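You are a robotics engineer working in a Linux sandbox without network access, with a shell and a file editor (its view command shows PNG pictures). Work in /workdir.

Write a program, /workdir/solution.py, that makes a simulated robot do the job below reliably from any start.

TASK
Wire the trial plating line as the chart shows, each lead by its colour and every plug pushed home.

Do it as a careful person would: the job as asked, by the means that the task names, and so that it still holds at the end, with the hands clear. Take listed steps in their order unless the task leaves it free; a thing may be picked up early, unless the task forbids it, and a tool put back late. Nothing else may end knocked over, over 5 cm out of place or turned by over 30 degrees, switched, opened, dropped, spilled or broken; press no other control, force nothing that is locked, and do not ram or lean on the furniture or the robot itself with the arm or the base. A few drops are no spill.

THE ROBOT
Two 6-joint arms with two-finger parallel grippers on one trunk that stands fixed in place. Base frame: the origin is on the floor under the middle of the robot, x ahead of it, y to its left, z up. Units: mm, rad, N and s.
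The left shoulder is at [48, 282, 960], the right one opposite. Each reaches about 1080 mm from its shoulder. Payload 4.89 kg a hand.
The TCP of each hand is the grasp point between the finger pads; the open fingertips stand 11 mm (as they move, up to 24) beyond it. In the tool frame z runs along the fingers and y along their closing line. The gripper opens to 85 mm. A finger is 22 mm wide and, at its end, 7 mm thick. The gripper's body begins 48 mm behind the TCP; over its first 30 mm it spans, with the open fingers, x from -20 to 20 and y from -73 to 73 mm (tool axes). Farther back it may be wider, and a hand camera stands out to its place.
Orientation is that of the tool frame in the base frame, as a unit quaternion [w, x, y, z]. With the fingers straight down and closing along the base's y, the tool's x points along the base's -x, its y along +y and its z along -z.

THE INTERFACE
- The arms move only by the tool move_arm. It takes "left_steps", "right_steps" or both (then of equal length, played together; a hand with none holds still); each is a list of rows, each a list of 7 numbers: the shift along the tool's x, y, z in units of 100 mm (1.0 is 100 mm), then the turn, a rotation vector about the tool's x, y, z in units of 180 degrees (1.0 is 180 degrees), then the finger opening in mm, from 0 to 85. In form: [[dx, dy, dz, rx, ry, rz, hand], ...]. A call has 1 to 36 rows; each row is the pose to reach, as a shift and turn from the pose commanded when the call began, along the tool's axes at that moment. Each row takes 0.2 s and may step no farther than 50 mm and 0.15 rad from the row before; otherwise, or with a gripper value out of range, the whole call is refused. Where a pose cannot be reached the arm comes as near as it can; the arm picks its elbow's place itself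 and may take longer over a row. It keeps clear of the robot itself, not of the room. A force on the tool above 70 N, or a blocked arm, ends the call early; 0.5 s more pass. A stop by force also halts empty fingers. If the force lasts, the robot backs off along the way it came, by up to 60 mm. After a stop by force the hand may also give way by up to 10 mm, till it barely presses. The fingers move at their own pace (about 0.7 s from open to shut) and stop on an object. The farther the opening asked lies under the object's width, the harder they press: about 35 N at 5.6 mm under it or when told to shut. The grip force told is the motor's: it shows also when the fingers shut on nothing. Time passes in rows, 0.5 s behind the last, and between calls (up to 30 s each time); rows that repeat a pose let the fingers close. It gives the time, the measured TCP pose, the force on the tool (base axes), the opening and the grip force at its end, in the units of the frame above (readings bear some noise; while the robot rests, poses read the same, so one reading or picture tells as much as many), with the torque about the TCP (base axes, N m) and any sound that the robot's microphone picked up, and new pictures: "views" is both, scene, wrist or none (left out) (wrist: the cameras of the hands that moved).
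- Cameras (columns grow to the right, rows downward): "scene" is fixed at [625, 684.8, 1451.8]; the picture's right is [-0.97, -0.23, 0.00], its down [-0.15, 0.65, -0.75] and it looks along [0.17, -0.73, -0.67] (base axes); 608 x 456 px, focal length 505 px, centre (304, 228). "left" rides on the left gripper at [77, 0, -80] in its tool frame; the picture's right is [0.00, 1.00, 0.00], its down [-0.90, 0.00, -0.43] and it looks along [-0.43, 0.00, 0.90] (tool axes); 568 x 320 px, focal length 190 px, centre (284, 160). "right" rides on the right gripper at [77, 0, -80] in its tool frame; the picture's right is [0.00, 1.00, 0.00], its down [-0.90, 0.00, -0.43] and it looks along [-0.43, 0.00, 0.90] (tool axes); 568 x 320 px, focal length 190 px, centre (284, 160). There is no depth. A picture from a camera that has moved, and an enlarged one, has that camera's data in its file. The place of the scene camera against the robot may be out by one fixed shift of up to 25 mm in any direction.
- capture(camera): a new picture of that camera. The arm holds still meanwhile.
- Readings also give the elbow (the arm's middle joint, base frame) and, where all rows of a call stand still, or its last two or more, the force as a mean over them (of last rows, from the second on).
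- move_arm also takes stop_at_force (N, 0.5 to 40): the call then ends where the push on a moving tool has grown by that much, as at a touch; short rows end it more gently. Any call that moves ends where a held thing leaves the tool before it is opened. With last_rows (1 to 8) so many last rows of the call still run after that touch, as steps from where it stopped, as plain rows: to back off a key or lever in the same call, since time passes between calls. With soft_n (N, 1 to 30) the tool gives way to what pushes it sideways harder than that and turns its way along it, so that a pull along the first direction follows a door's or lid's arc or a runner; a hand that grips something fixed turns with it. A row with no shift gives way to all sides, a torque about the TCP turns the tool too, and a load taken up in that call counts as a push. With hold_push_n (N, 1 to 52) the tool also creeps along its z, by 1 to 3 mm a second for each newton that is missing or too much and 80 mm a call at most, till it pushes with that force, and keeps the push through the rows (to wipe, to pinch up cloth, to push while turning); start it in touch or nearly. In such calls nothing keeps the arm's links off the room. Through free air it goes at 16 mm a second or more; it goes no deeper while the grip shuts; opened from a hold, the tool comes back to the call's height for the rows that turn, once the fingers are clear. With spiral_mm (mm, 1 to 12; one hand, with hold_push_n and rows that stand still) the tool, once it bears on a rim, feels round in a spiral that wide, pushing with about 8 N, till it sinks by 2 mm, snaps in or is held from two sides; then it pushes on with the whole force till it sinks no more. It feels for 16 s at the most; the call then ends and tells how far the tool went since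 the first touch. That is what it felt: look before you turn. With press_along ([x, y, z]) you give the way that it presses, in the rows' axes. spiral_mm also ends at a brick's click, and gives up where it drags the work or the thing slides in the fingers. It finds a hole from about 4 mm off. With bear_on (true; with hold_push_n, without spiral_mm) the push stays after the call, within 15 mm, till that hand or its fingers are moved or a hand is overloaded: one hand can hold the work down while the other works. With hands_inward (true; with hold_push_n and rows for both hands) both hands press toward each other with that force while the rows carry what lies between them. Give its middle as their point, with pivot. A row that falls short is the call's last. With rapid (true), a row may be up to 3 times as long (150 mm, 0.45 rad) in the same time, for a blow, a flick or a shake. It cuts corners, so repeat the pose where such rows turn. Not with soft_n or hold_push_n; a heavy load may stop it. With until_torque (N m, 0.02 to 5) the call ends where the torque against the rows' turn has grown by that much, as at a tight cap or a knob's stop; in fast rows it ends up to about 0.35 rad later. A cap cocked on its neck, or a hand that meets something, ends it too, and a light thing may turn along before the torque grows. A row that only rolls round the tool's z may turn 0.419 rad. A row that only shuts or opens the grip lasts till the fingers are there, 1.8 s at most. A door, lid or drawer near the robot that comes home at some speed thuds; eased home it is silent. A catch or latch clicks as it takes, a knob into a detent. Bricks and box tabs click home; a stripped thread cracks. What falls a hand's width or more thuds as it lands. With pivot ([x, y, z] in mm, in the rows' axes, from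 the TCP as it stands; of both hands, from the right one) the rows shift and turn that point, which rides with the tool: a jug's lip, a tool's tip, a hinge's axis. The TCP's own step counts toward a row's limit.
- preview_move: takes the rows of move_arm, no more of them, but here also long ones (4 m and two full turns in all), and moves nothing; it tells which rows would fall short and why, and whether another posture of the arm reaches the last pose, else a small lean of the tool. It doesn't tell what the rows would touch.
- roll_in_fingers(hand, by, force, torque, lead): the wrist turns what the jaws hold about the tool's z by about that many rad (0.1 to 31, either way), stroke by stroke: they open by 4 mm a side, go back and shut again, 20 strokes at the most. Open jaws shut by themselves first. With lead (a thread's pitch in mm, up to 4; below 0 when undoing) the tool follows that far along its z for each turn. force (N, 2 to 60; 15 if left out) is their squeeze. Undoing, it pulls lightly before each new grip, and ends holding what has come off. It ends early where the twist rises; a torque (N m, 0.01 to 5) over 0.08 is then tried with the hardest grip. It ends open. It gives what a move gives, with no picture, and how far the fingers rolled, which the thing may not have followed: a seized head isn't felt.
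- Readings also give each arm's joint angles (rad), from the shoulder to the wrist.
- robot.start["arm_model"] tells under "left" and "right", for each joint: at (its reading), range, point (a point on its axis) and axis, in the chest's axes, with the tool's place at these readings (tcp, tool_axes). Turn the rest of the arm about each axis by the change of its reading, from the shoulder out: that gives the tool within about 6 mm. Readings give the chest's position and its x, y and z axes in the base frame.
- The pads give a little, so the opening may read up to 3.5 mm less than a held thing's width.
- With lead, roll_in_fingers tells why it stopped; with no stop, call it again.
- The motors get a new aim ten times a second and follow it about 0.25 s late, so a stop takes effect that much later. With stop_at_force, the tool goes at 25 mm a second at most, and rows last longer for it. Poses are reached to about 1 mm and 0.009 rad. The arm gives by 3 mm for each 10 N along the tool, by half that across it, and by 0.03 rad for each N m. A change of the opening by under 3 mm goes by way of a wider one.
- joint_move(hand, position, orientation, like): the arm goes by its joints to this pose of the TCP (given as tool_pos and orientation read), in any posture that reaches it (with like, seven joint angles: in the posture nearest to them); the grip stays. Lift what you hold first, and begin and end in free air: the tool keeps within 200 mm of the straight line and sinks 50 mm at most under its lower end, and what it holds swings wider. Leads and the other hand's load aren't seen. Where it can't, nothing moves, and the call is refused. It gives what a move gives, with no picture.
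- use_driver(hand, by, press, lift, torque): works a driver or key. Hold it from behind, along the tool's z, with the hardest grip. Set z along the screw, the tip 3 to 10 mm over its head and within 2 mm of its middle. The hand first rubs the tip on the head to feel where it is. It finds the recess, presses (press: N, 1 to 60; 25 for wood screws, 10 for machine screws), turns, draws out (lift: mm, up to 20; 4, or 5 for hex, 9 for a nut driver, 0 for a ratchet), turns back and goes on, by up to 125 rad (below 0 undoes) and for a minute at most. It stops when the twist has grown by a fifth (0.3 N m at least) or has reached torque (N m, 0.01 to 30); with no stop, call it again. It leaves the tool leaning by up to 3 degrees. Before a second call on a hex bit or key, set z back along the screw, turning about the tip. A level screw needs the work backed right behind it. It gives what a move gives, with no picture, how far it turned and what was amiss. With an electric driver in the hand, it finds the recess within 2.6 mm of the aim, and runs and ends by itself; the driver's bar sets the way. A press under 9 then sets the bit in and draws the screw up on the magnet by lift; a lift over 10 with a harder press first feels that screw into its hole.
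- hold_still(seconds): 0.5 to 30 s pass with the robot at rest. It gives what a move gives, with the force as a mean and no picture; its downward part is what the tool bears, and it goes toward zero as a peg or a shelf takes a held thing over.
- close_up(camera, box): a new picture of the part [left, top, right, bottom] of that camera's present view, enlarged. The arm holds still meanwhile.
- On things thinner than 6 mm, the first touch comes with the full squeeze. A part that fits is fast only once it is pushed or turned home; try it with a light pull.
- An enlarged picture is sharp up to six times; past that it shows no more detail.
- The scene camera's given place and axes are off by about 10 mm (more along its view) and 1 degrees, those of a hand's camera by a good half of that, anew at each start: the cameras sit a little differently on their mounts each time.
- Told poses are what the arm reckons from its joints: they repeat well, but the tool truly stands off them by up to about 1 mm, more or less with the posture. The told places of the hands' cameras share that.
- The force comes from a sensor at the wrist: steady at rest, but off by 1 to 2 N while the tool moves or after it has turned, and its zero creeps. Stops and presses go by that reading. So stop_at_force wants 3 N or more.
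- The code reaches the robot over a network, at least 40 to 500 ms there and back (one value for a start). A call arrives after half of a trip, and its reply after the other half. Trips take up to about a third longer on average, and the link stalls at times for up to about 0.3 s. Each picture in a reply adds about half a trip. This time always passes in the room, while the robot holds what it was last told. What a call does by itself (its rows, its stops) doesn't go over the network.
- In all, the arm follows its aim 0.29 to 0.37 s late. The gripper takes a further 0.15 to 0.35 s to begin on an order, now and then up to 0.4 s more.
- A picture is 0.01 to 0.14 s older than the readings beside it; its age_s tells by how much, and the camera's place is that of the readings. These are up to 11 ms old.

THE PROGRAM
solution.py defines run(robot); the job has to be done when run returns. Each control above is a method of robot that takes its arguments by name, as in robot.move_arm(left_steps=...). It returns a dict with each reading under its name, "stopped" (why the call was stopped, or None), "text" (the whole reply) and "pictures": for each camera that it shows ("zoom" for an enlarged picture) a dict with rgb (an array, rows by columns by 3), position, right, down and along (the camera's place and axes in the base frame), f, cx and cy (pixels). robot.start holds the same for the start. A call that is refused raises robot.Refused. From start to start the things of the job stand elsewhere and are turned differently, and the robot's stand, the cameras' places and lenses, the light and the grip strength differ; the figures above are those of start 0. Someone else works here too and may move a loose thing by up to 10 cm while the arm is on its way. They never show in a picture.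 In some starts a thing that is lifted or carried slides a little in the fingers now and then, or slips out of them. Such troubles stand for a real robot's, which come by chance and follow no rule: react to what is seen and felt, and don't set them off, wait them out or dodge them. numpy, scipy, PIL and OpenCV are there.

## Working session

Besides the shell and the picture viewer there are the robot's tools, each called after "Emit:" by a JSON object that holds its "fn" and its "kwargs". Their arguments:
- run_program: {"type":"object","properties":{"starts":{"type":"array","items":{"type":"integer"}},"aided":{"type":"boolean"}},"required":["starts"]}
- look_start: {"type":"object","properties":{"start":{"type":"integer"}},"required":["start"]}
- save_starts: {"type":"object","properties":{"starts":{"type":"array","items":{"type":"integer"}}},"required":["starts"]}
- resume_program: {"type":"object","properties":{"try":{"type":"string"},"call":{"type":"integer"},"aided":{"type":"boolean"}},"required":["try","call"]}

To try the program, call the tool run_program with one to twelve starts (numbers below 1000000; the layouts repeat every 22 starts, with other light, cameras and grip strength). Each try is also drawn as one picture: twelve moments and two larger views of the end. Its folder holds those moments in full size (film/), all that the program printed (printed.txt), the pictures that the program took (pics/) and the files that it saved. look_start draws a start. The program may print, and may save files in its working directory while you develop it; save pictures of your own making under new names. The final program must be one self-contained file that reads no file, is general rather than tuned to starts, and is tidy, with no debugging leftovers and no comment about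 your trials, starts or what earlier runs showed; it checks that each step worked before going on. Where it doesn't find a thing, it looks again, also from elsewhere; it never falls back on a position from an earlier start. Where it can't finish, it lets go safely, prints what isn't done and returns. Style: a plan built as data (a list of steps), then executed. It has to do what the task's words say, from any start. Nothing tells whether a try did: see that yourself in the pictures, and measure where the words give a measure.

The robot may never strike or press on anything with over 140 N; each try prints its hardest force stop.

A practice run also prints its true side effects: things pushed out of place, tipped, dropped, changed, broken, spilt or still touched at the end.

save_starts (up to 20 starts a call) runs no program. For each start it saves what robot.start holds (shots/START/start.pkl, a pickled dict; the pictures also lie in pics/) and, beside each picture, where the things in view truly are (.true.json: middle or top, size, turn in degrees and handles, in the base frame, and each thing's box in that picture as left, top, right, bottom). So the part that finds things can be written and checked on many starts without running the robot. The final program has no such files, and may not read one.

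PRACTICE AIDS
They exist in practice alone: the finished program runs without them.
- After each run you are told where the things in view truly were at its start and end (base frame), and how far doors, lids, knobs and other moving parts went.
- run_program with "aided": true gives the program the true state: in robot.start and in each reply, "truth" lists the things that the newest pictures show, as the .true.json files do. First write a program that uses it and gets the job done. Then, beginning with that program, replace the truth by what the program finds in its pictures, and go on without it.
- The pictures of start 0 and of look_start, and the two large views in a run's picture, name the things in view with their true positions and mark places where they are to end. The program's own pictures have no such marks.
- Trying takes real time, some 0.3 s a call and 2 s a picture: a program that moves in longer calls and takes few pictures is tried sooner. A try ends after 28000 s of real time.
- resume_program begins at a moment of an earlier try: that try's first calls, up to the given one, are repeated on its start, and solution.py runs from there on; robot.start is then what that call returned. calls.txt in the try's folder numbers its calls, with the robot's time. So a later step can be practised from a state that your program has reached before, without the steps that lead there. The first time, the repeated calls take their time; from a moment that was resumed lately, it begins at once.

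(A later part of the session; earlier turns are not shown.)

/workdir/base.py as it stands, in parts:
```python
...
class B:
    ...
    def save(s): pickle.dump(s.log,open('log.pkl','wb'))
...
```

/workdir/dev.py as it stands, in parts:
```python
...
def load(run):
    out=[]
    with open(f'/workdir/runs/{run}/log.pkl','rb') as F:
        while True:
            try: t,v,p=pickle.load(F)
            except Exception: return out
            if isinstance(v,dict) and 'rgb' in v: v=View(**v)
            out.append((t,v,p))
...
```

Emit:
{"fn": "run_program", "kwargs": {"starts": [550001,572003,594005,616007,638009,660011,682013,704015,726017,748019,770021], "aided": false}}

```text
start 550001: the program ran to its end; ended at 1142 s after 543 calls; force stops 0; side effects: none; picture: runs/034_start550001/film.png
truly, at the start (base frame, mm): red lead middle [674.0, -127.0, 743.0]; red plug middle [800.0, -67.0, 746.0], turned -90.0 degrees; red plug middle [800.0, -187.0, 746.0], turned -90.0 degrees; yellow lead middle [614.0, 38.0, 741.0]; yellow plug middle [714.0, 135.0, 747.0], turned -71.0 degrees; yellow plug middle [751.0, 22.0, 746.0], turned -72.0 degrees; blue lead middle [729.0, -436.0, 743.0]; blue plug middle [838.0, -350.0, 746.0], turned -77.0 degrees; blue plug middle [864.0, -467.0, 746.0], turned -77.0 degrees; green lead middle [671.0, 256.0, 743.0]; green plug middle [757.0, 365.0, 746.0], turned -64.0 degrees; green plug middle [810.0, 257.0, 746.0], turned -64.0 degrees; black lead middle [705.0, 93.0, 743.0]; black plug middle [820.0, 170.0, 746.0], turned -82.0 degrees; black plug middle [837.0, 51.0, 746.0], turned -82.0 degrees
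truly, at the end (base frame, mm): red lead middle [790.0, 139.0, 761.0]; red plug middle [893.0, 277.0, 785.0], turned -90.0 degrees; red plug middle [893.0, -5.0, 785.0], turned -90.0 degrees; yellow lead middle [772.0, 255.0, 772.0]; yellow plug middle [893.0, 183.0, 785.0], turned 90.0 degrees; yellow plug middle [893.0, 333.0, 785.0], turned -90.0 degrees; blue lead middle [798.0, -35.0, 768.0]; blue plug middle [893.0, -192.0, 785.0], turned -90.0 degrees; blue plug middle [893.0, 117.0, 785.0], turned 90.0 degrees; green lead middle [770.0, -303.0, 765.0]; green plug middle [893.0, -357.0, 785.0], turned 90.0 degrees; green plug middle [893.0, -258.0, 785.0], turned 90.0 degrees; black lead middle [812.0, -249.0, 774.0]; black plug middle [893.0, -423.0, 785.0], turned 91.0 degrees; black plug middle [893.0, -75.0, 785.0], turned -90.0 degrees
The chart, from left to right: yellow, red, yellow, blue, red, black, blue, green, green, black
All ten plugs are home.

start 572003: the program ran to its end; ended at 1122 s after 545 calls; force stops 0; side effects: none; picture: runs/034_start572003/film.png
truly, at the start (base frame, mm): red lead middle [755.0, -100.0, 743.0]; red plug middle [873.0, -26.0, 746.0], turned -83.0 degrees; red plug middle [886.0, -145.0, 746.0], turned -83.0 degrees; yellow lead middle [695.0, -21.0, 744.0]; yellow plug middle [828.0, 19.0, 746.0], turned -99.0 degrees; yellow plug middle [810.0, -99.0, 746.0], turned -99.0 degrees; blue lead middle [649.0, -203.0, 743.0]; blue plug middle [784.0, -236.0, 746.0], turned -129.0 degrees; blue plug middle [708.0, -329.0, 746.0], turned -129.0 degrees; green lead middle [700.0, 300.0, 743.0]; green plug middle [831.0, 345.0, 746.0], turned -97.0 degrees; green plug middle [817.0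, 226.0, 746.0], turned -97.0 degrees; black lead middle [717.0, 128.0, 743.0]; black plug middle [848.0, 176.0, 746.0], turned -95.0 degrees; black plug middle [837.0, 56.0, 746.0], turned -95.0 degrees
truly, at the end (base frame, mm): red lead middle [790.0, 139.0, 761.0]; red plug middle [893.0, 277.0, 785.0], turned -90.0 degrees; red plug middle [893.0, -5.0, 785.0], turned -90.0 degrees; yellow lead middle [772.0, 255.0, 771.0]; yellow plug middle [893.0, 183.0, 785.0], turned 90.0 degrees; yellow plug middle [893.0, 333.0, 785.0], turned -90.0 degrees; blue lead middle [798.0, -39.0, 761.0]; blue plug middle [893.0, 117.0, 785.0], turned -90.0 degrees; blue plug middle [893.0, -192.0, 785.0], turned -90.0 degrees; green lead middle [770.0, -302.0, 763.0]; green plug middle [893.0, -258.0, 785.0], turned -90.0 degrees; green plug middle [893.0, -357.0, 785.0], turned -90.0 degrees; black lead middle [812.0, -250.0, 772.0]; black plug middle [893.0, -423.0, 785.0], turned 90.0 degrees; black plug middle [893.0, -75.0, 785.0], turned -90.0 degrees
The chart, from left to right: yellow, red, yellow, blue, red, black, blue, green, green, black
All ten plugs are home.

start 594005: the program ran to its end; ended at 1292 s after 595 calls; force stops 0; side effects: none; picture: runs/034_start594005/film.png
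truly, at the start (base frame, mm): red lead middle [649.0, -252.0, 743.0]; red plug middle [753.0, -160.0, 746.0], turned -74.0 degrees; red plug middle [786.0, -275.0, 746.0], turned -74.0 degrees; yellow lead middle [632.0, -56.0, 742.0]; yellow plug middle [749.0, 18.0, 746.0], turned -83.0 degrees; yellow plug middle [763.0, -101.0, 746.0], turned -83.0 degrees; blue lead middle [715.0, -503.0, 743.0]; blue plug middle [848.0, -460.0, 746.0], turned -98.0 degrees; blue plug middle [831.0, -579.0, 746.0], turned -98.0 degrees; green lead middle [710.0, 174.0, 743.0]; green plug middle [787.0, 290.0, 746.0], turned -59.0 degrees; green plug middle [848.0, 186.0, 746.0], turned -59.0 degrees; black lead middle [748.0, -57.0, 744.0]; black plug middle [877.0, 2.0, 746.0], turned -95.0 degrees; black plug middle [867.0, -118.0, 746.0], turned -95.0 degrees
truly, at the end (base frame, mm): red lead middle [790.0, 38.0, 763.0]; red plug middle [893.0, 177.0, 785.0], turned -90.0 degrees; yellow lead middle [772.0, 155.0, 771.0]; yellow plug middle [893.0, 83.0, 785.0], turned 90.0 degrees; yellow plug middle [893.0, 233.0, 785.0], turned -90.0 degrees; blue lead middle [799.0, -141.0, 764.0]; blue plug middle [893.0, -292.0, 785.0], turned 90.0 degrees; blue plug middle [893.0, 17.0, 785.0], turned -90.0 degrees; green lead middle [770.0, -400.0, 775.0]; green plug middle [893.0, -358.0, 785.0], turned 90.0 degrees; green plug middle [893.0, -457.0, 785.0], turned -90.0 degrees; black lead middle [811.0, -350.0, 772.0]; black plug middle [893.0, -175.0, 785.0], turned 90.0 degrees; black plug middle [893.0, -523.0, 785.0], turned -90.0 degrees
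The chart, from left to right: yellow, red, yellow, blue, red, black, blue, green, green, black
All ten plugs are home.

start 616007: the program ran to its end; ended at 1140 s after 543 calls; force stops 0; side effects: none; picture: runs/034_start616007/film.png
truly, at the start (base frame, mm): red lead middle [645.0, -244.0, 744.0]; red plug middle [702.0, -129.0, 746.0], turned -58.0 degrees; red plug middle [792.0, -212.0, 747.0], turned -55.0 degrees; yellow lead middle [711.0, -89.0, 743.0]; yellow plug middle [831.0, -17.0, 746.0], turned -85.0 degrees; yellow plug middle [842.0, -136.0, 746.0], turned -85.0 degrees; blue lead middle [656.0, -269.0, 743.0]; blue plug middle [794.0, -268.0, 747.0], turned -117.0 degrees; blue plug middle [745.0, -376.0, 746.0], turned -115.0 degrees; green lead middle [670.0, 178.0, 743.0]; green plug middle [808.0, 195.0, 746.0], turned -109.0 degrees; green plug middle [769.0, 81.0, 747.0], turned -109.0 degrees; black lead middle [730.0, 45.0, 743.0]; black plug middle [830.0, 142.0, 746.0], turned -71.0 degrees; black plug middle [868.0, 28.0, 746.0], turned -71.0 degrees
truly, at the end (base frame, mm): red lead middle [789.0, 91.0, 771.0]; red plug middle [893.0, -55.0, 785.0], turned -90.0 degrees; red plug middle [893.0, 227.0, 785.0], turned 90.0 degrees; yellow lead middle [772.0, 208.0, 762.0]; yellow plug middle [893.0, 283.0, 785.0], turned -90.0 degrees; yellow plug middle [893.0, 133.0, 785.0], turned -90.0 degrees; blue lead middle [796.0, -90.0, 772.0]; blue plug middle [893.0, -242.0, 785.0], turned 90.0 degrees; blue plug middle [893.0, 67.0, 785.0], turned -90.0 degrees; green lead middle [771.0, -349.0, 777.0]; green plug middle [893.0, -407.0, 785.0], turned 90.0 degrees; green plug middle [893.0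, -308.0, 785.0], turned -90.0 degrees; black lead middle [811.0, -298.0, 778.0]; black plug middle [893.0, -125.0, 785.0], turned 90.0 degrees; black plug middle [893.0, -473.0, 785.0], turned -91.0 degrees
truly, parts that move: top parts cabinet drawer slides from 0 (shut) to 365 (open) mm: 0 at the start, 0 to 0 on the way, 0 at the end
The chart, from left to right: yellow, red, yellow, blue, red, black, blue, green, green, black
All ten plugs are home.

start 638009: the program ran to its end; ended at 1302 s after 540 calls; force stops 0; side effects: none; picture: runs/034_start638009/film.png
truly, at the start (base frame, mm): red lead middle [656.0, -252.0, 744.0]; red plug middle [766.0, -160.0, 746.0], turned -76.0 degrees; red plug middle [786.0, -274.0, 746.0], turned -70.0 degrees; yellow lead middle [732.0, 106.0, 744.0]; yellow plug middle [869.0, 123.0, 746.0], turned -108.0 degrees; yellow plug middle [833.0, 9.0, 746.0], turned -108.0 degrees; blue lead middle [683.0, -375.0, 744.0]; blue plug middle [822.0, -354.0, 746.0], turned -103.0 degrees; blue plug middle [786.0, -464.0, 746.0], turned -106.0 degrees; green lead middle [752.0, 370.0, 743.0]; green plug middle [891.0, 376.0, 746.0], turned -113.0 degrees; green plug middle [844.0, 266.0, 746.0], turned -113.0 degrees; black lead middle [687.0, 211.0, 743.0]; black plug middle [829.0, 201.0, 746.0], turned -119.0 degrees; black plug middle [764.0, 99.0, 746.0], turned -119.0 degrees
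truly, at the end (base frame, mm): red lead middle [789.0, 136.0, 766.0]; red plug middle [893.0, -5.0, 785.0], turned 90.0 degrees; red plug middle [893.0, 277.0, 785.0], turned 90.0 degrees; yellow lead middle [772.0, 255.0, 772.0]; yellow plug middle [893.0, 183.0, 785.0], turned 90.0 degrees; yellow plug middle [893.0, 333.0, 785.0], turned -90.0 degrees; blue lead middle [798.0, -40.0, 761.0]; blue plug middle [893.0, 117.0, 785.0], turned -90.0 degrees; blue plug middle [893.0, -192.0, 785.0], turned -90.0 degrees; green lead middle [771.0, -312.0, 760.0]; green plug middle [893.0, -258.0, 785.0], turned -90.0 degrees; green plug middle [893.0, -357.0, 785.0], turned -90.0 degrees; black lead middle [810.0, -251.0, 772.0]; black plug middle [893.0, -75.0, 785.0], turned -90.0 degrees; black plug middle [893.0, -423.0, 785.0], turned -90.0 degrees
The chart, from left to right: yellow, red, yellow, blue, red, black, blue, green, green, black
All ten plugs are home.

start 660011: the program ran to its end; ended at 1109 s after 544 calls; force stops 0; side effects: none; picture: runs/034_start660011/film.png
truly, at the start (base frame, mm): red lead middle [615.0, -117.0, 741.0]; red plug middle [749.0, -75.0, 746.0], turned -90.0 degrees; red plug middle [732.0, -181.0, 746.0], turned -97.0 degrees; yellow lead middle [672.0, 12.0, 743.0]; yellow plug middle [767.0, 113.0, 747.0], turned -68.0 degrees; yellow plug middle [811.0, 1.0, 746.0], turned -72.0 degrees; blue lead middle [726.0, -254.0, 743.0]; blue plug middle [856.0, -205.0, 746.0], turned -95.0 degrees; blue plug middle [845.0, -325.0, 746.0], turned -95.0 degrees; green lead middle [668.0, 359.0, 743.0]; green plug middle [803.0, 325.0, 746.0], turned -130.0 degrees; green plug middle [726.0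, 232.0, 746.0], turned -130.0 degrees; black lead middle [721.0, 150.0, 743.0]; black plug middle [844.0, 214.0, 746.0], turned -88.0 degrees; black plug middle [848.0, 93.0, 746.0], turned -88.0 degrees
truly, at the end (base frame, mm): red lead middle [790.0, 140.0, 762.0]; red plug middle [893.0, 277.0, 785.0], turned -90.0 degrees; red plug middle [893.0, -5.0, 785.0], turned -90.0 degrees; yellow lead middle [772.0, 261.0, 761.0]; yellow plug middle [893.0, 333.0, 785.0], turned -90.0 degrees; yellow plug middle [893.0, 183.0, 785.0], turned -90.0 degrees; blue lead middle [798.0, -40.0, 761.0]; blue plug middle [893.0, 117.0, 785.0], turned -90.0 degrees; blue plug middle [893.0, -192.0, 785.0], turned -90.0 degrees; green lead middle [770.0, -303.0, 765.0]; green plug middle [893.0, -357.0, 785.0], turned 90.0 degrees; green plug middle [893.0, -258.0, 785.0], turned 90.0 degrees; black lead middle [811.0, -248.0, 774.0]; black plug middle [893.0, -75.0, 785.0], turned 90.0 degrees; black plug middle [893.0, -423.0, 785.0], turned -90.0 degrees
The chart, from left to right: yellow, red, yellow, blue, red, black, blue, green, green, black
All ten plugs are home.

start 682013: the program ran to its end; ended at 1126 s after 511 calls; force stops 0; side effects: none; picture: runs/034_start682013/film.png
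truly, at the start (base frame, mm): red lead middle [684.0, -218.0, 743.0]; red plug middle [798.0, -139.0, 746.0], turned -81.0 degrees; red plug middle [817.0, -257.0, 746.0], turned -81.0 degrees; yellow lead middle [655.0, -13.0, 743.0]; yellow plug middle [745.0, 94.0, 746.0], turned -66.0 degrees; yellow plug middle [794.0, -16.0, 746.0], turned -66.0 degrees; blue lead middle [700.0, -456.0, 743.0]; blue plug middle [803.0, -363.0, 746.0], turned -74.0 degrees; blue plug middle [837.0, -478.0, 746.0], turned -74.0 degrees; green lead middle [774.0, 414.0, 743.0]; green plug middle [912.0, 406.0, 746.0], turned -119.0 degrees; green plug middle [854.0, 301.0, 746.0], turned -119.0 degrees; black lead middle [740.0, 195.0, 743.0]; black plug middle [879.0, 205.0, 746.0], turned -112.0 degrees; black plug middle [836.0, 94.0, 746.0], turned -111.0 degrees
truly, at the end (base frame, mm): red lead middle [790.0, 139.0, 762.0]; red plug middle [893.0, 277.0, 785.0], turned -90.0 degrees; red plug middle [893.0, -5.0, 785.0], turned -90.0 degrees; yellow lead middle [772.0, 261.0, 761.0]; yellow plug middle [893.0, 333.0, 785.0], turned -90.0 degrees; yellow plug middle [893.0, 183.0, 785.0], turned -90.0 degrees; blue lead middle [797.0, -35.0, 769.0]; blue plug middle [893.0, -192.0, 785.0], turned -90.0 degrees; blue plug middle [893.0, 117.0, 785.0], turned 90.0 degrees; green lead middle [770.0, -300.0, 775.0]; green plug middle [893.0, -258.0, 785.0], turned 90.0 degrees; green plug middle [893.0, -357.0, 785.0], turned -90.0 degrees; black lead middle [813.0, -249.0, 787.0]; black plug middle [893.0, -423.0, 785.0], turned 90.0 degrees; black plug middle [893.0, -75.0, 785.0], turned -90.0 degrees
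truly, parts that move: top parts cabinet drawer slides from 0 (shut) to 365 (open) mm: 0 at the start, 0 to 0 on the way, 0 at the end
The chart, from left to right: yellow, red, yellow, blue, red, black, blue, green, green, black
All ten plugs are home.

start 704015: the program ran to its end; ended at 1467 s after 667 calls; force stops 0; side effects: none; picture: runs/034_start704015/film.png
truly, at the start (base frame, mm): red lead middle [722.0, -76.0, 744.0]; red plug middle [853.0, -29.0, 747.0], turned -94.0 degrees; red plug middle [841.0, -149.0, 746.0], turned -96.0 degrees; yellow lead middle [619.0, 3.0, 741.0]; yellow plug middle [748.0, 51.0, 747.0], turned -98.0 degrees; yellow plug middle [740.0, -68.0, 747.0], turned -94.0 degrees; blue lead middle [624.0, -349.0, 742.0]; blue plug middle [760.0, -323.0, 746.0], turned -104.0 degrees; blue plug middle [730.0, -438.0, 746.0], turned -104.0 degrees; green lead middle [781.0, 227.0, 743.0]; green plug middle [912.0, 228.0, 746.0], turned -109.0 degrees; green plug middle [873.0, 114.0, 746.0], turned -109.0 degrees; black lead middle [725.0, 17.0, 744.0]; black plug middle [800.0, 135.0, 746.0], turned -58.0 degrees; black plug middle [863.0, 32.0, 746.0], turned -58.0 degrees
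truly, at the end (base frame, mm): red lead middle [791.0, 136.0, 767.0]; red plug middle [893.0, -5.0, 785.0], turned 96.0 degrees; red plug middle [893.0, 277.0, 785.0], turned 90.0 degrees; yellow lead middle [772.0, 261.0, 762.0]; yellow plug middle [893.0, 333.0, 785.0], turned -90.0 degrees; yellow plug middle [893.0, 183.0, 785.0], turned -90.0 degrees; blue lead middle [798.0, -40.0, 764.0]; blue plug middle [893.0, -192.0, 785.0], turned 90.0 degrees; blue plug middle [893.0, 117.0, 785.0], turned 90.0 degrees; green lead middle [771.0, -320.0, 765.0]; green plug middle [893.0, -357.0, 785.0], turned 90.0 degrees; green plug middle [893.0, -258.0, 785.0], turned 90.0 degrees; black lead middle [815.0, -247.0, 760.0]; black plug middle [893.0, -75.0, 785.0], turned -90.0 degrees; black plug middle [893.0, -423.0, 785.0], turned -90.0 degrees
truly, parts that move: top parts cabinet drawer slides from 0 (shut) to 365 (open) mm: 0 at the start, 0 to 0 on the way, 0 at the end
The chart, from left to right: yellow, red, yellow, blue, red, black, blue, green, green, black
pick_up: the fingers have no room beside the green plug
All ten plugs are home.

start 726017: the program ran to its end; ended at 1099 s after 541 calls; force stops 0; side effects: none; picture: runs/034_start726017/film.png
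truly, at the start (base frame, mm): red lead middle [718.0, -173.0, 743.0]; red plug middle [853.0, -139.0, 746.0], turned -101.0 degrees; red plug middle [830.0, -257.0, 746.0], turned -101.0 degrees; yellow lead middle [632.0, 8.0, 742.0]; yellow plug middle [737.0, 100.0, 746.0], turned -74.0 degrees; yellow plug middle [769.0, -15.0, 746.0], turned -74.0 degrees; blue lead middle [635.0, -453.0, 742.0]; blue plug middle [710.0, -336.0, 746.0], turned -58.0 degrees; blue plug middle [773.0, -438.0, 746.0], turned -58.0 degrees; green lead middle [735.0, 321.0, 743.0]; green plug middle [856.0, 390.0, 746.0], turned -86.0 degrees; green plug middle [864.0, 270.0, 746.0], turned -86.0 degrees; black lead middle [724.0, 40.0, 745.0]; black plug middle [851.0, 98.0, 746.0], turned -94.0 degrees; black plug middle [842.0, -22.0, 746.0], turned -94.0 degrees
truly, at the end (base frame, mm): red lead middle [789.0, 134.0, 763.0]; red plug middle [893.0, 277.0, 785.0], turned -90.0 degrees; red plug middle [893.0, -5.0, 785.0], turned -90.0 degrees; yellow lead middle [772.0, 261.0, 760.0]; yellow plug middle [893.0, 333.0, 785.0], turned -90.0 degrees; yellow plug middle [893.0, 183.0, 785.0], turned -90.0 degrees; blue lead middle [797.0, -35.0, 771.0]; blue plug middle [893.0, -192.0, 785.0], turned -90.0 degrees; blue plug middle [893.0, 117.0, 785.0], turned 90.0 degrees; green lead middle [770.0, -303.0, 762.0]; green plug middle [893.0, -258.0, 785.0], turned -90.0 degrees; green plug middle [893.0, -357.0, 785.0], turned -90.0 degrees; black lead middle [811.0, -252.0, 773.0]; black plug middle [893.0, -423.0, 785.0], turned 90.0 degrees; black plug middle [893.0, -75.0, 785.0], turned -90.0 degrees
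truly, parts that move: top parts cabinet drawer slides from 0 (shut) to 365 (open) mm: 0 at the start, 0 to 0 on the way, 0 at the end
The chart, from left to right: yellow, red, yellow, blue, red, black, blue, green, green, black
All ten plugs are home.

start 748019: the program ran to its end; ended at 1263 s after 567 calls; force stops 0; side effects: none; picture: runs/034_start748019/film.png
truly, at the start (base frame, mm): red lead middle [685.0, -117.0, 743.0]; red plug middle [795.0, -32.0, 746.0], turned -78.0 degrees; red plug middle [820.0, -149.0, 746.0], turned -78.0 degrees; yellow lead middle [719.0, 104.0, 744.0]; yellow plug middle [867.0, 129.0, 746.0], turned -104.0 degrees; yellow plug middle [813.0, 19.0, 746.0], turned -99.0 degrees; blue lead middle [692.0, -441.0, 743.0]; blue plug middle [781.0, -335.0, 746.0], turned -65.0 degrees; blue plug middle [831.0, -444.0, 746.0], turned -65.0 degrees; green lead middle [669.0, 195.0, 744.0]; green plug middle [799.0, 245.0, 746.0], turned -95.0 degrees; green plug middle [789.0, 126.0, 746.0], turned -94.0 degrees; black lead middle [712.0, 127.0, 743.0]; black plug middle [842.0, 174.0, 746.0], turned -95.0 degrees; black plug middle [832.0, 54.0, 746.0], turned -100.0 degrees
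truly, at the end (base frame, mm): red lead middle [790.0, 139.0, 762.0]; red plug middle [893.0, 277.0, 785.0], turned -90.0 degrees; red plug middle [893.0, -5.0, 785.0], turned -90.0 degrees; yellow lead middle [772.0, 252.0, 770.0]; yellow plug middle [893.0, 183.0, 785.0], turned 90.0 degrees; yellow plug middle [893.0, 333.0, 785.0], turned -90.0 degrees; blue lead middle [798.0, -35.0, 768.0]; blue plug middle [893.0, -192.0, 785.0], turned -90.0 degrees; blue plug middle [893.0, 117.0, 785.0], turned 90.0 degrees; green lead middle [770.0, -302.0, 765.0]; green plug middle [893.0, -357.0, 785.0], turned 90.0 degrees; green plug middle [893.0, -258.0, 785.0], turned 90.0 degrees; black lead middle [811.0, -248.0, 769.0]; black plug middle [893.0, -423.0, 785.0], turned 90.0 degrees; black plug middle [893.0, -75.0, 785.0], turned 91.0 degrees
truly, parts that move: top parts cabinet drawer slides from 0 (shut) to 365 (open) mm: 0 at the start, 0 to 0 on the way, 0 at the end
The chart, from left to right: yellow, red, yellow, blue, red, black, blue, green, green, black
All ten plugs are home.

start 770021: the program ran to its end; ended at 1262 s after 541 calls; force stops 0; side effects: none; picture: runs/034_start770021/film.png
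truly, at the start (base frame, mm): red lead middle [590.0, -173.0, 738.0]; red plug middle [719.0, -124.0, 746.0], turned -94.0 degrees; red plug middle [710.0, -242.0, 746.0], turned -94.0 degrees; yellow lead middle [638.0, -4.0, 743.0]; yellow plug middle [731.0, 100.0, 746.0], turned -68.0 degrees; yellow plug middle [776.0, -11.0, 746.0], turned -67.0 degrees; blue lead middle [633.0, -388.0, 742.0]; blue plug middle [738.0, -297.0, 746.0], turned -75.0 degrees; blue plug middle [770.0, -412.0, 746.0], turned -75.0 degrees; green lead middle [717.0, 286.0, 743.0]; green plug middle [817.0, 382.0, 746.0], turned -72.0 degrees; green plug middle [855.0, 268.0, 746.0], turned -72.0 degrees; black lead middle [694.0, 64.0, 744.0]; black plug middle [787.0, 169.0, 746.0], turned -67.0 degrees; black plug middle [833.0, 58.0, 746.0], turned -67.0 degrees
truly, at the end (base frame, mm): red lead middle [789.0, 134.0, 767.0]; red plug middle [893.0, 277.0, 785.0], turned -90.0 degrees; red plug middle [893.0, -5.0, 785.0], turned -90.0 degrees; yellow lead middle [772.0, 264.0, 766.0]; yellow plug middle [893.0, 183.0, 785.0], turned -90.0 degrees; yellow plug middle [893.0, 333.0, 785.0], turned 90.0 degrees; blue lead middle [797.0, -40.0, 762.0]; blue plug middle [893.0, 117.0, 785.0], turned -90.0 degrees; blue plug middle [893.0, -192.0, 785.0], turned -90.0 degrees; green lead middle [772.0, -311.0, 778.0]; green plug middle [893.0, -357.0, 785.0], turned -90.0 degrees; green plug middle [893.0, -258.0, 785.0], turned 89.0 degrees; black lead middle [813.0, -248.0, 771.0]; black plug middle [893.0, -423.0, 785.0], turned 90.0 degrees; black plug middle [893.0, -75.0, 785.0], turned -90.0 degrees
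The chart, from left to right: yellow, red, yellow, blue, red, black, blue, green, green, black
All ten plugs are home.
```

```bash
cd /workdir && python3 - <<'E'
from PIL import Image, ImageDraw
import glob,os,json
runs=sorted(glob.glob('runs/034_*'))
w,h=230,130
o=Image.new('RGB',(w*4,h*len(runs)))
for k,r in enumerate(runs):
    z=sorted(glob.glob(r+'/pics/*_zoom.png'))[-8:]
    for j,f in enumerate([z[0],z[4],z[2],z[6]]):
        o.paste(Image.open(f).rotate(180).resize((w,h),Image.LANCZOS),(j*w,k*h))
    ImageDraw.Draw(o).text((14,k*h+110),r.split('start')[1],fill=(0,0,0))
o.save('v/b.png')
o=Image.new('RGB',(1136,640))
for k,(r,y) in enumerate((('runs/034_start594005',-105),('runs/034_start704015',-5))):
    for f in sorted(glob.glob(r+'/pics/*_zoom.json')):
        d=json.load(open(f)); p=d.get('position') or d.get('pos')
        if abs(p[2]-1065)<12 and abs(p[0]-808)<15 and abs(p[1]-y)<15:
            print(f); o.paste(Image.open(f[:-4]+'png').rotate(180),(0,320*k))
    o.paste(Image.open(sorted(glob.glob(r+'/pics/*_zoom.png'))[-4]).rotate(180),(568,320*k))
o.save('v/c.png')
E
cmp solution.py runs/034_start550001/solution.py && echo same
```

```text
runs/034_start594005/pics/551_zoom.json
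runs/034_start704015/pics/515_zoom.json
same
```

View /workdir/v/b.png

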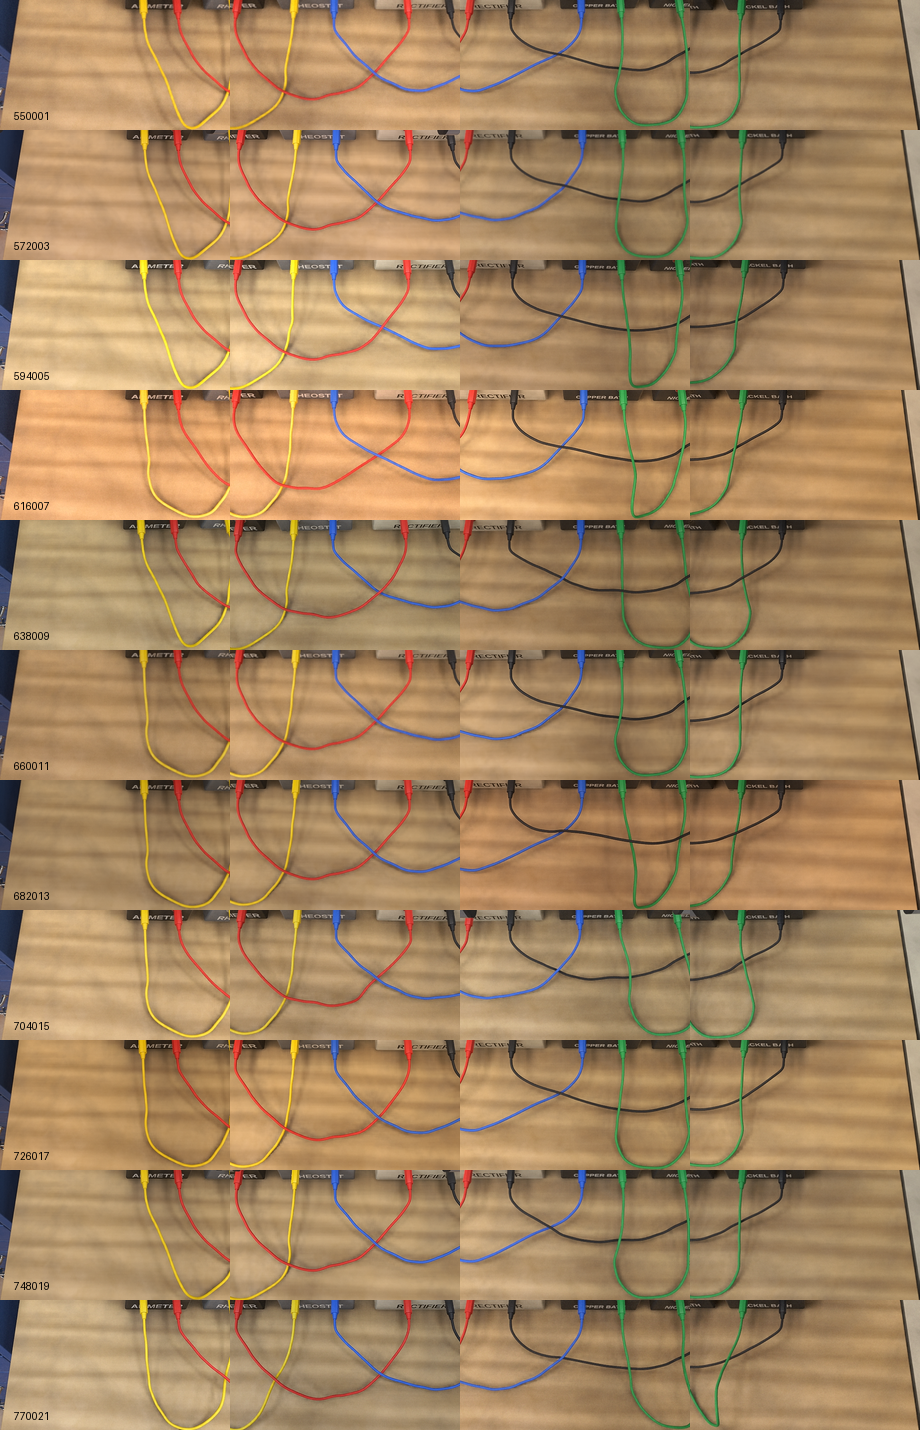

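View /workdir/v/c.png

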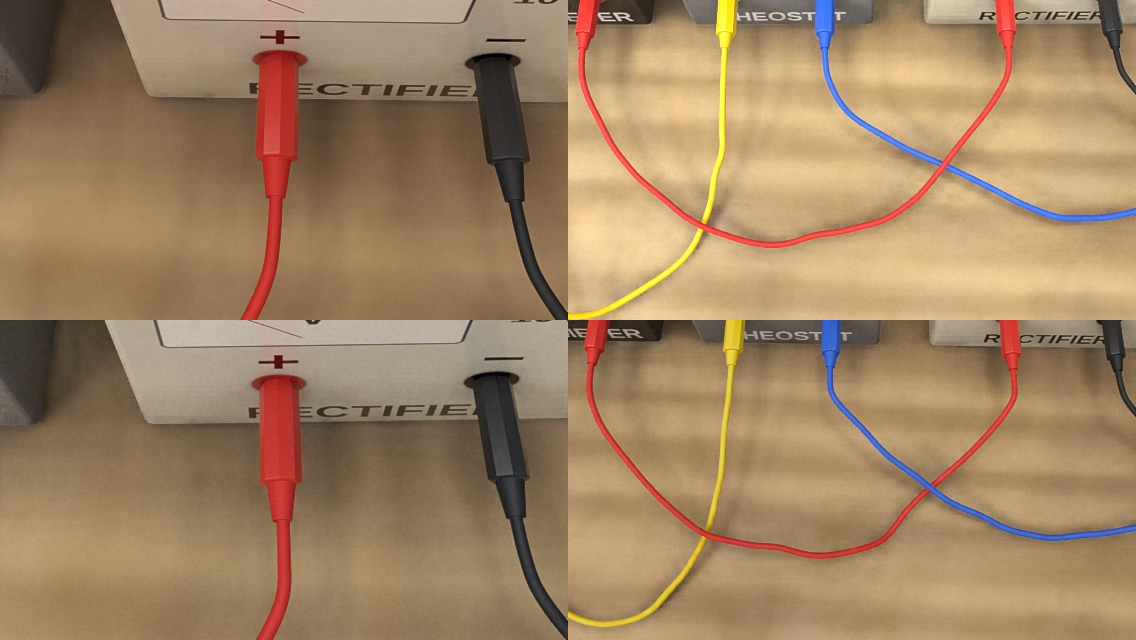

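```bash
cd /workdir && for r in runs/010_*; do echo "$r: $(tail -1 $r/printed.txt | cut -c1-160)"; done; grep -L 'All ten' runs/010_*/printed.txt | xargs -I{} sh -c 'cut -c1-110 {} | uniq -c | tail -6'; cmp solution.py final_v3.py && echo final in place
```

```text
runs/010_start17: All ten plugs are home.
runs/010_start22: All ten plugs are home.
runs/010_start3: All ten plugs are home.
runs/010_start36: Not done: green plug in socket 9 from the left
runs/010_start4: All ten plugs are home.
runs/010_start6: All ten plugs are home.
      1 The chart, from left to right: yellow, red, yellow, blue, red, black, blue, green, green, black
      7 carry: the lead is caught
      9 lift_lead: the lead is caught
      9 carry: the lead is caught
      1 Not done: green plug in socket 9 from the left
final in place
```

```bash
cd /workdir && cmp solution.py final_v3.py && echo same && python3 -m py_compile solution.py && echo compiles && wc -l solution.py && grep -nE "open\(|truth|pickle|imwrite|\.save\(" solution.py
```

```text
same
compiles
1663 solution.py
```

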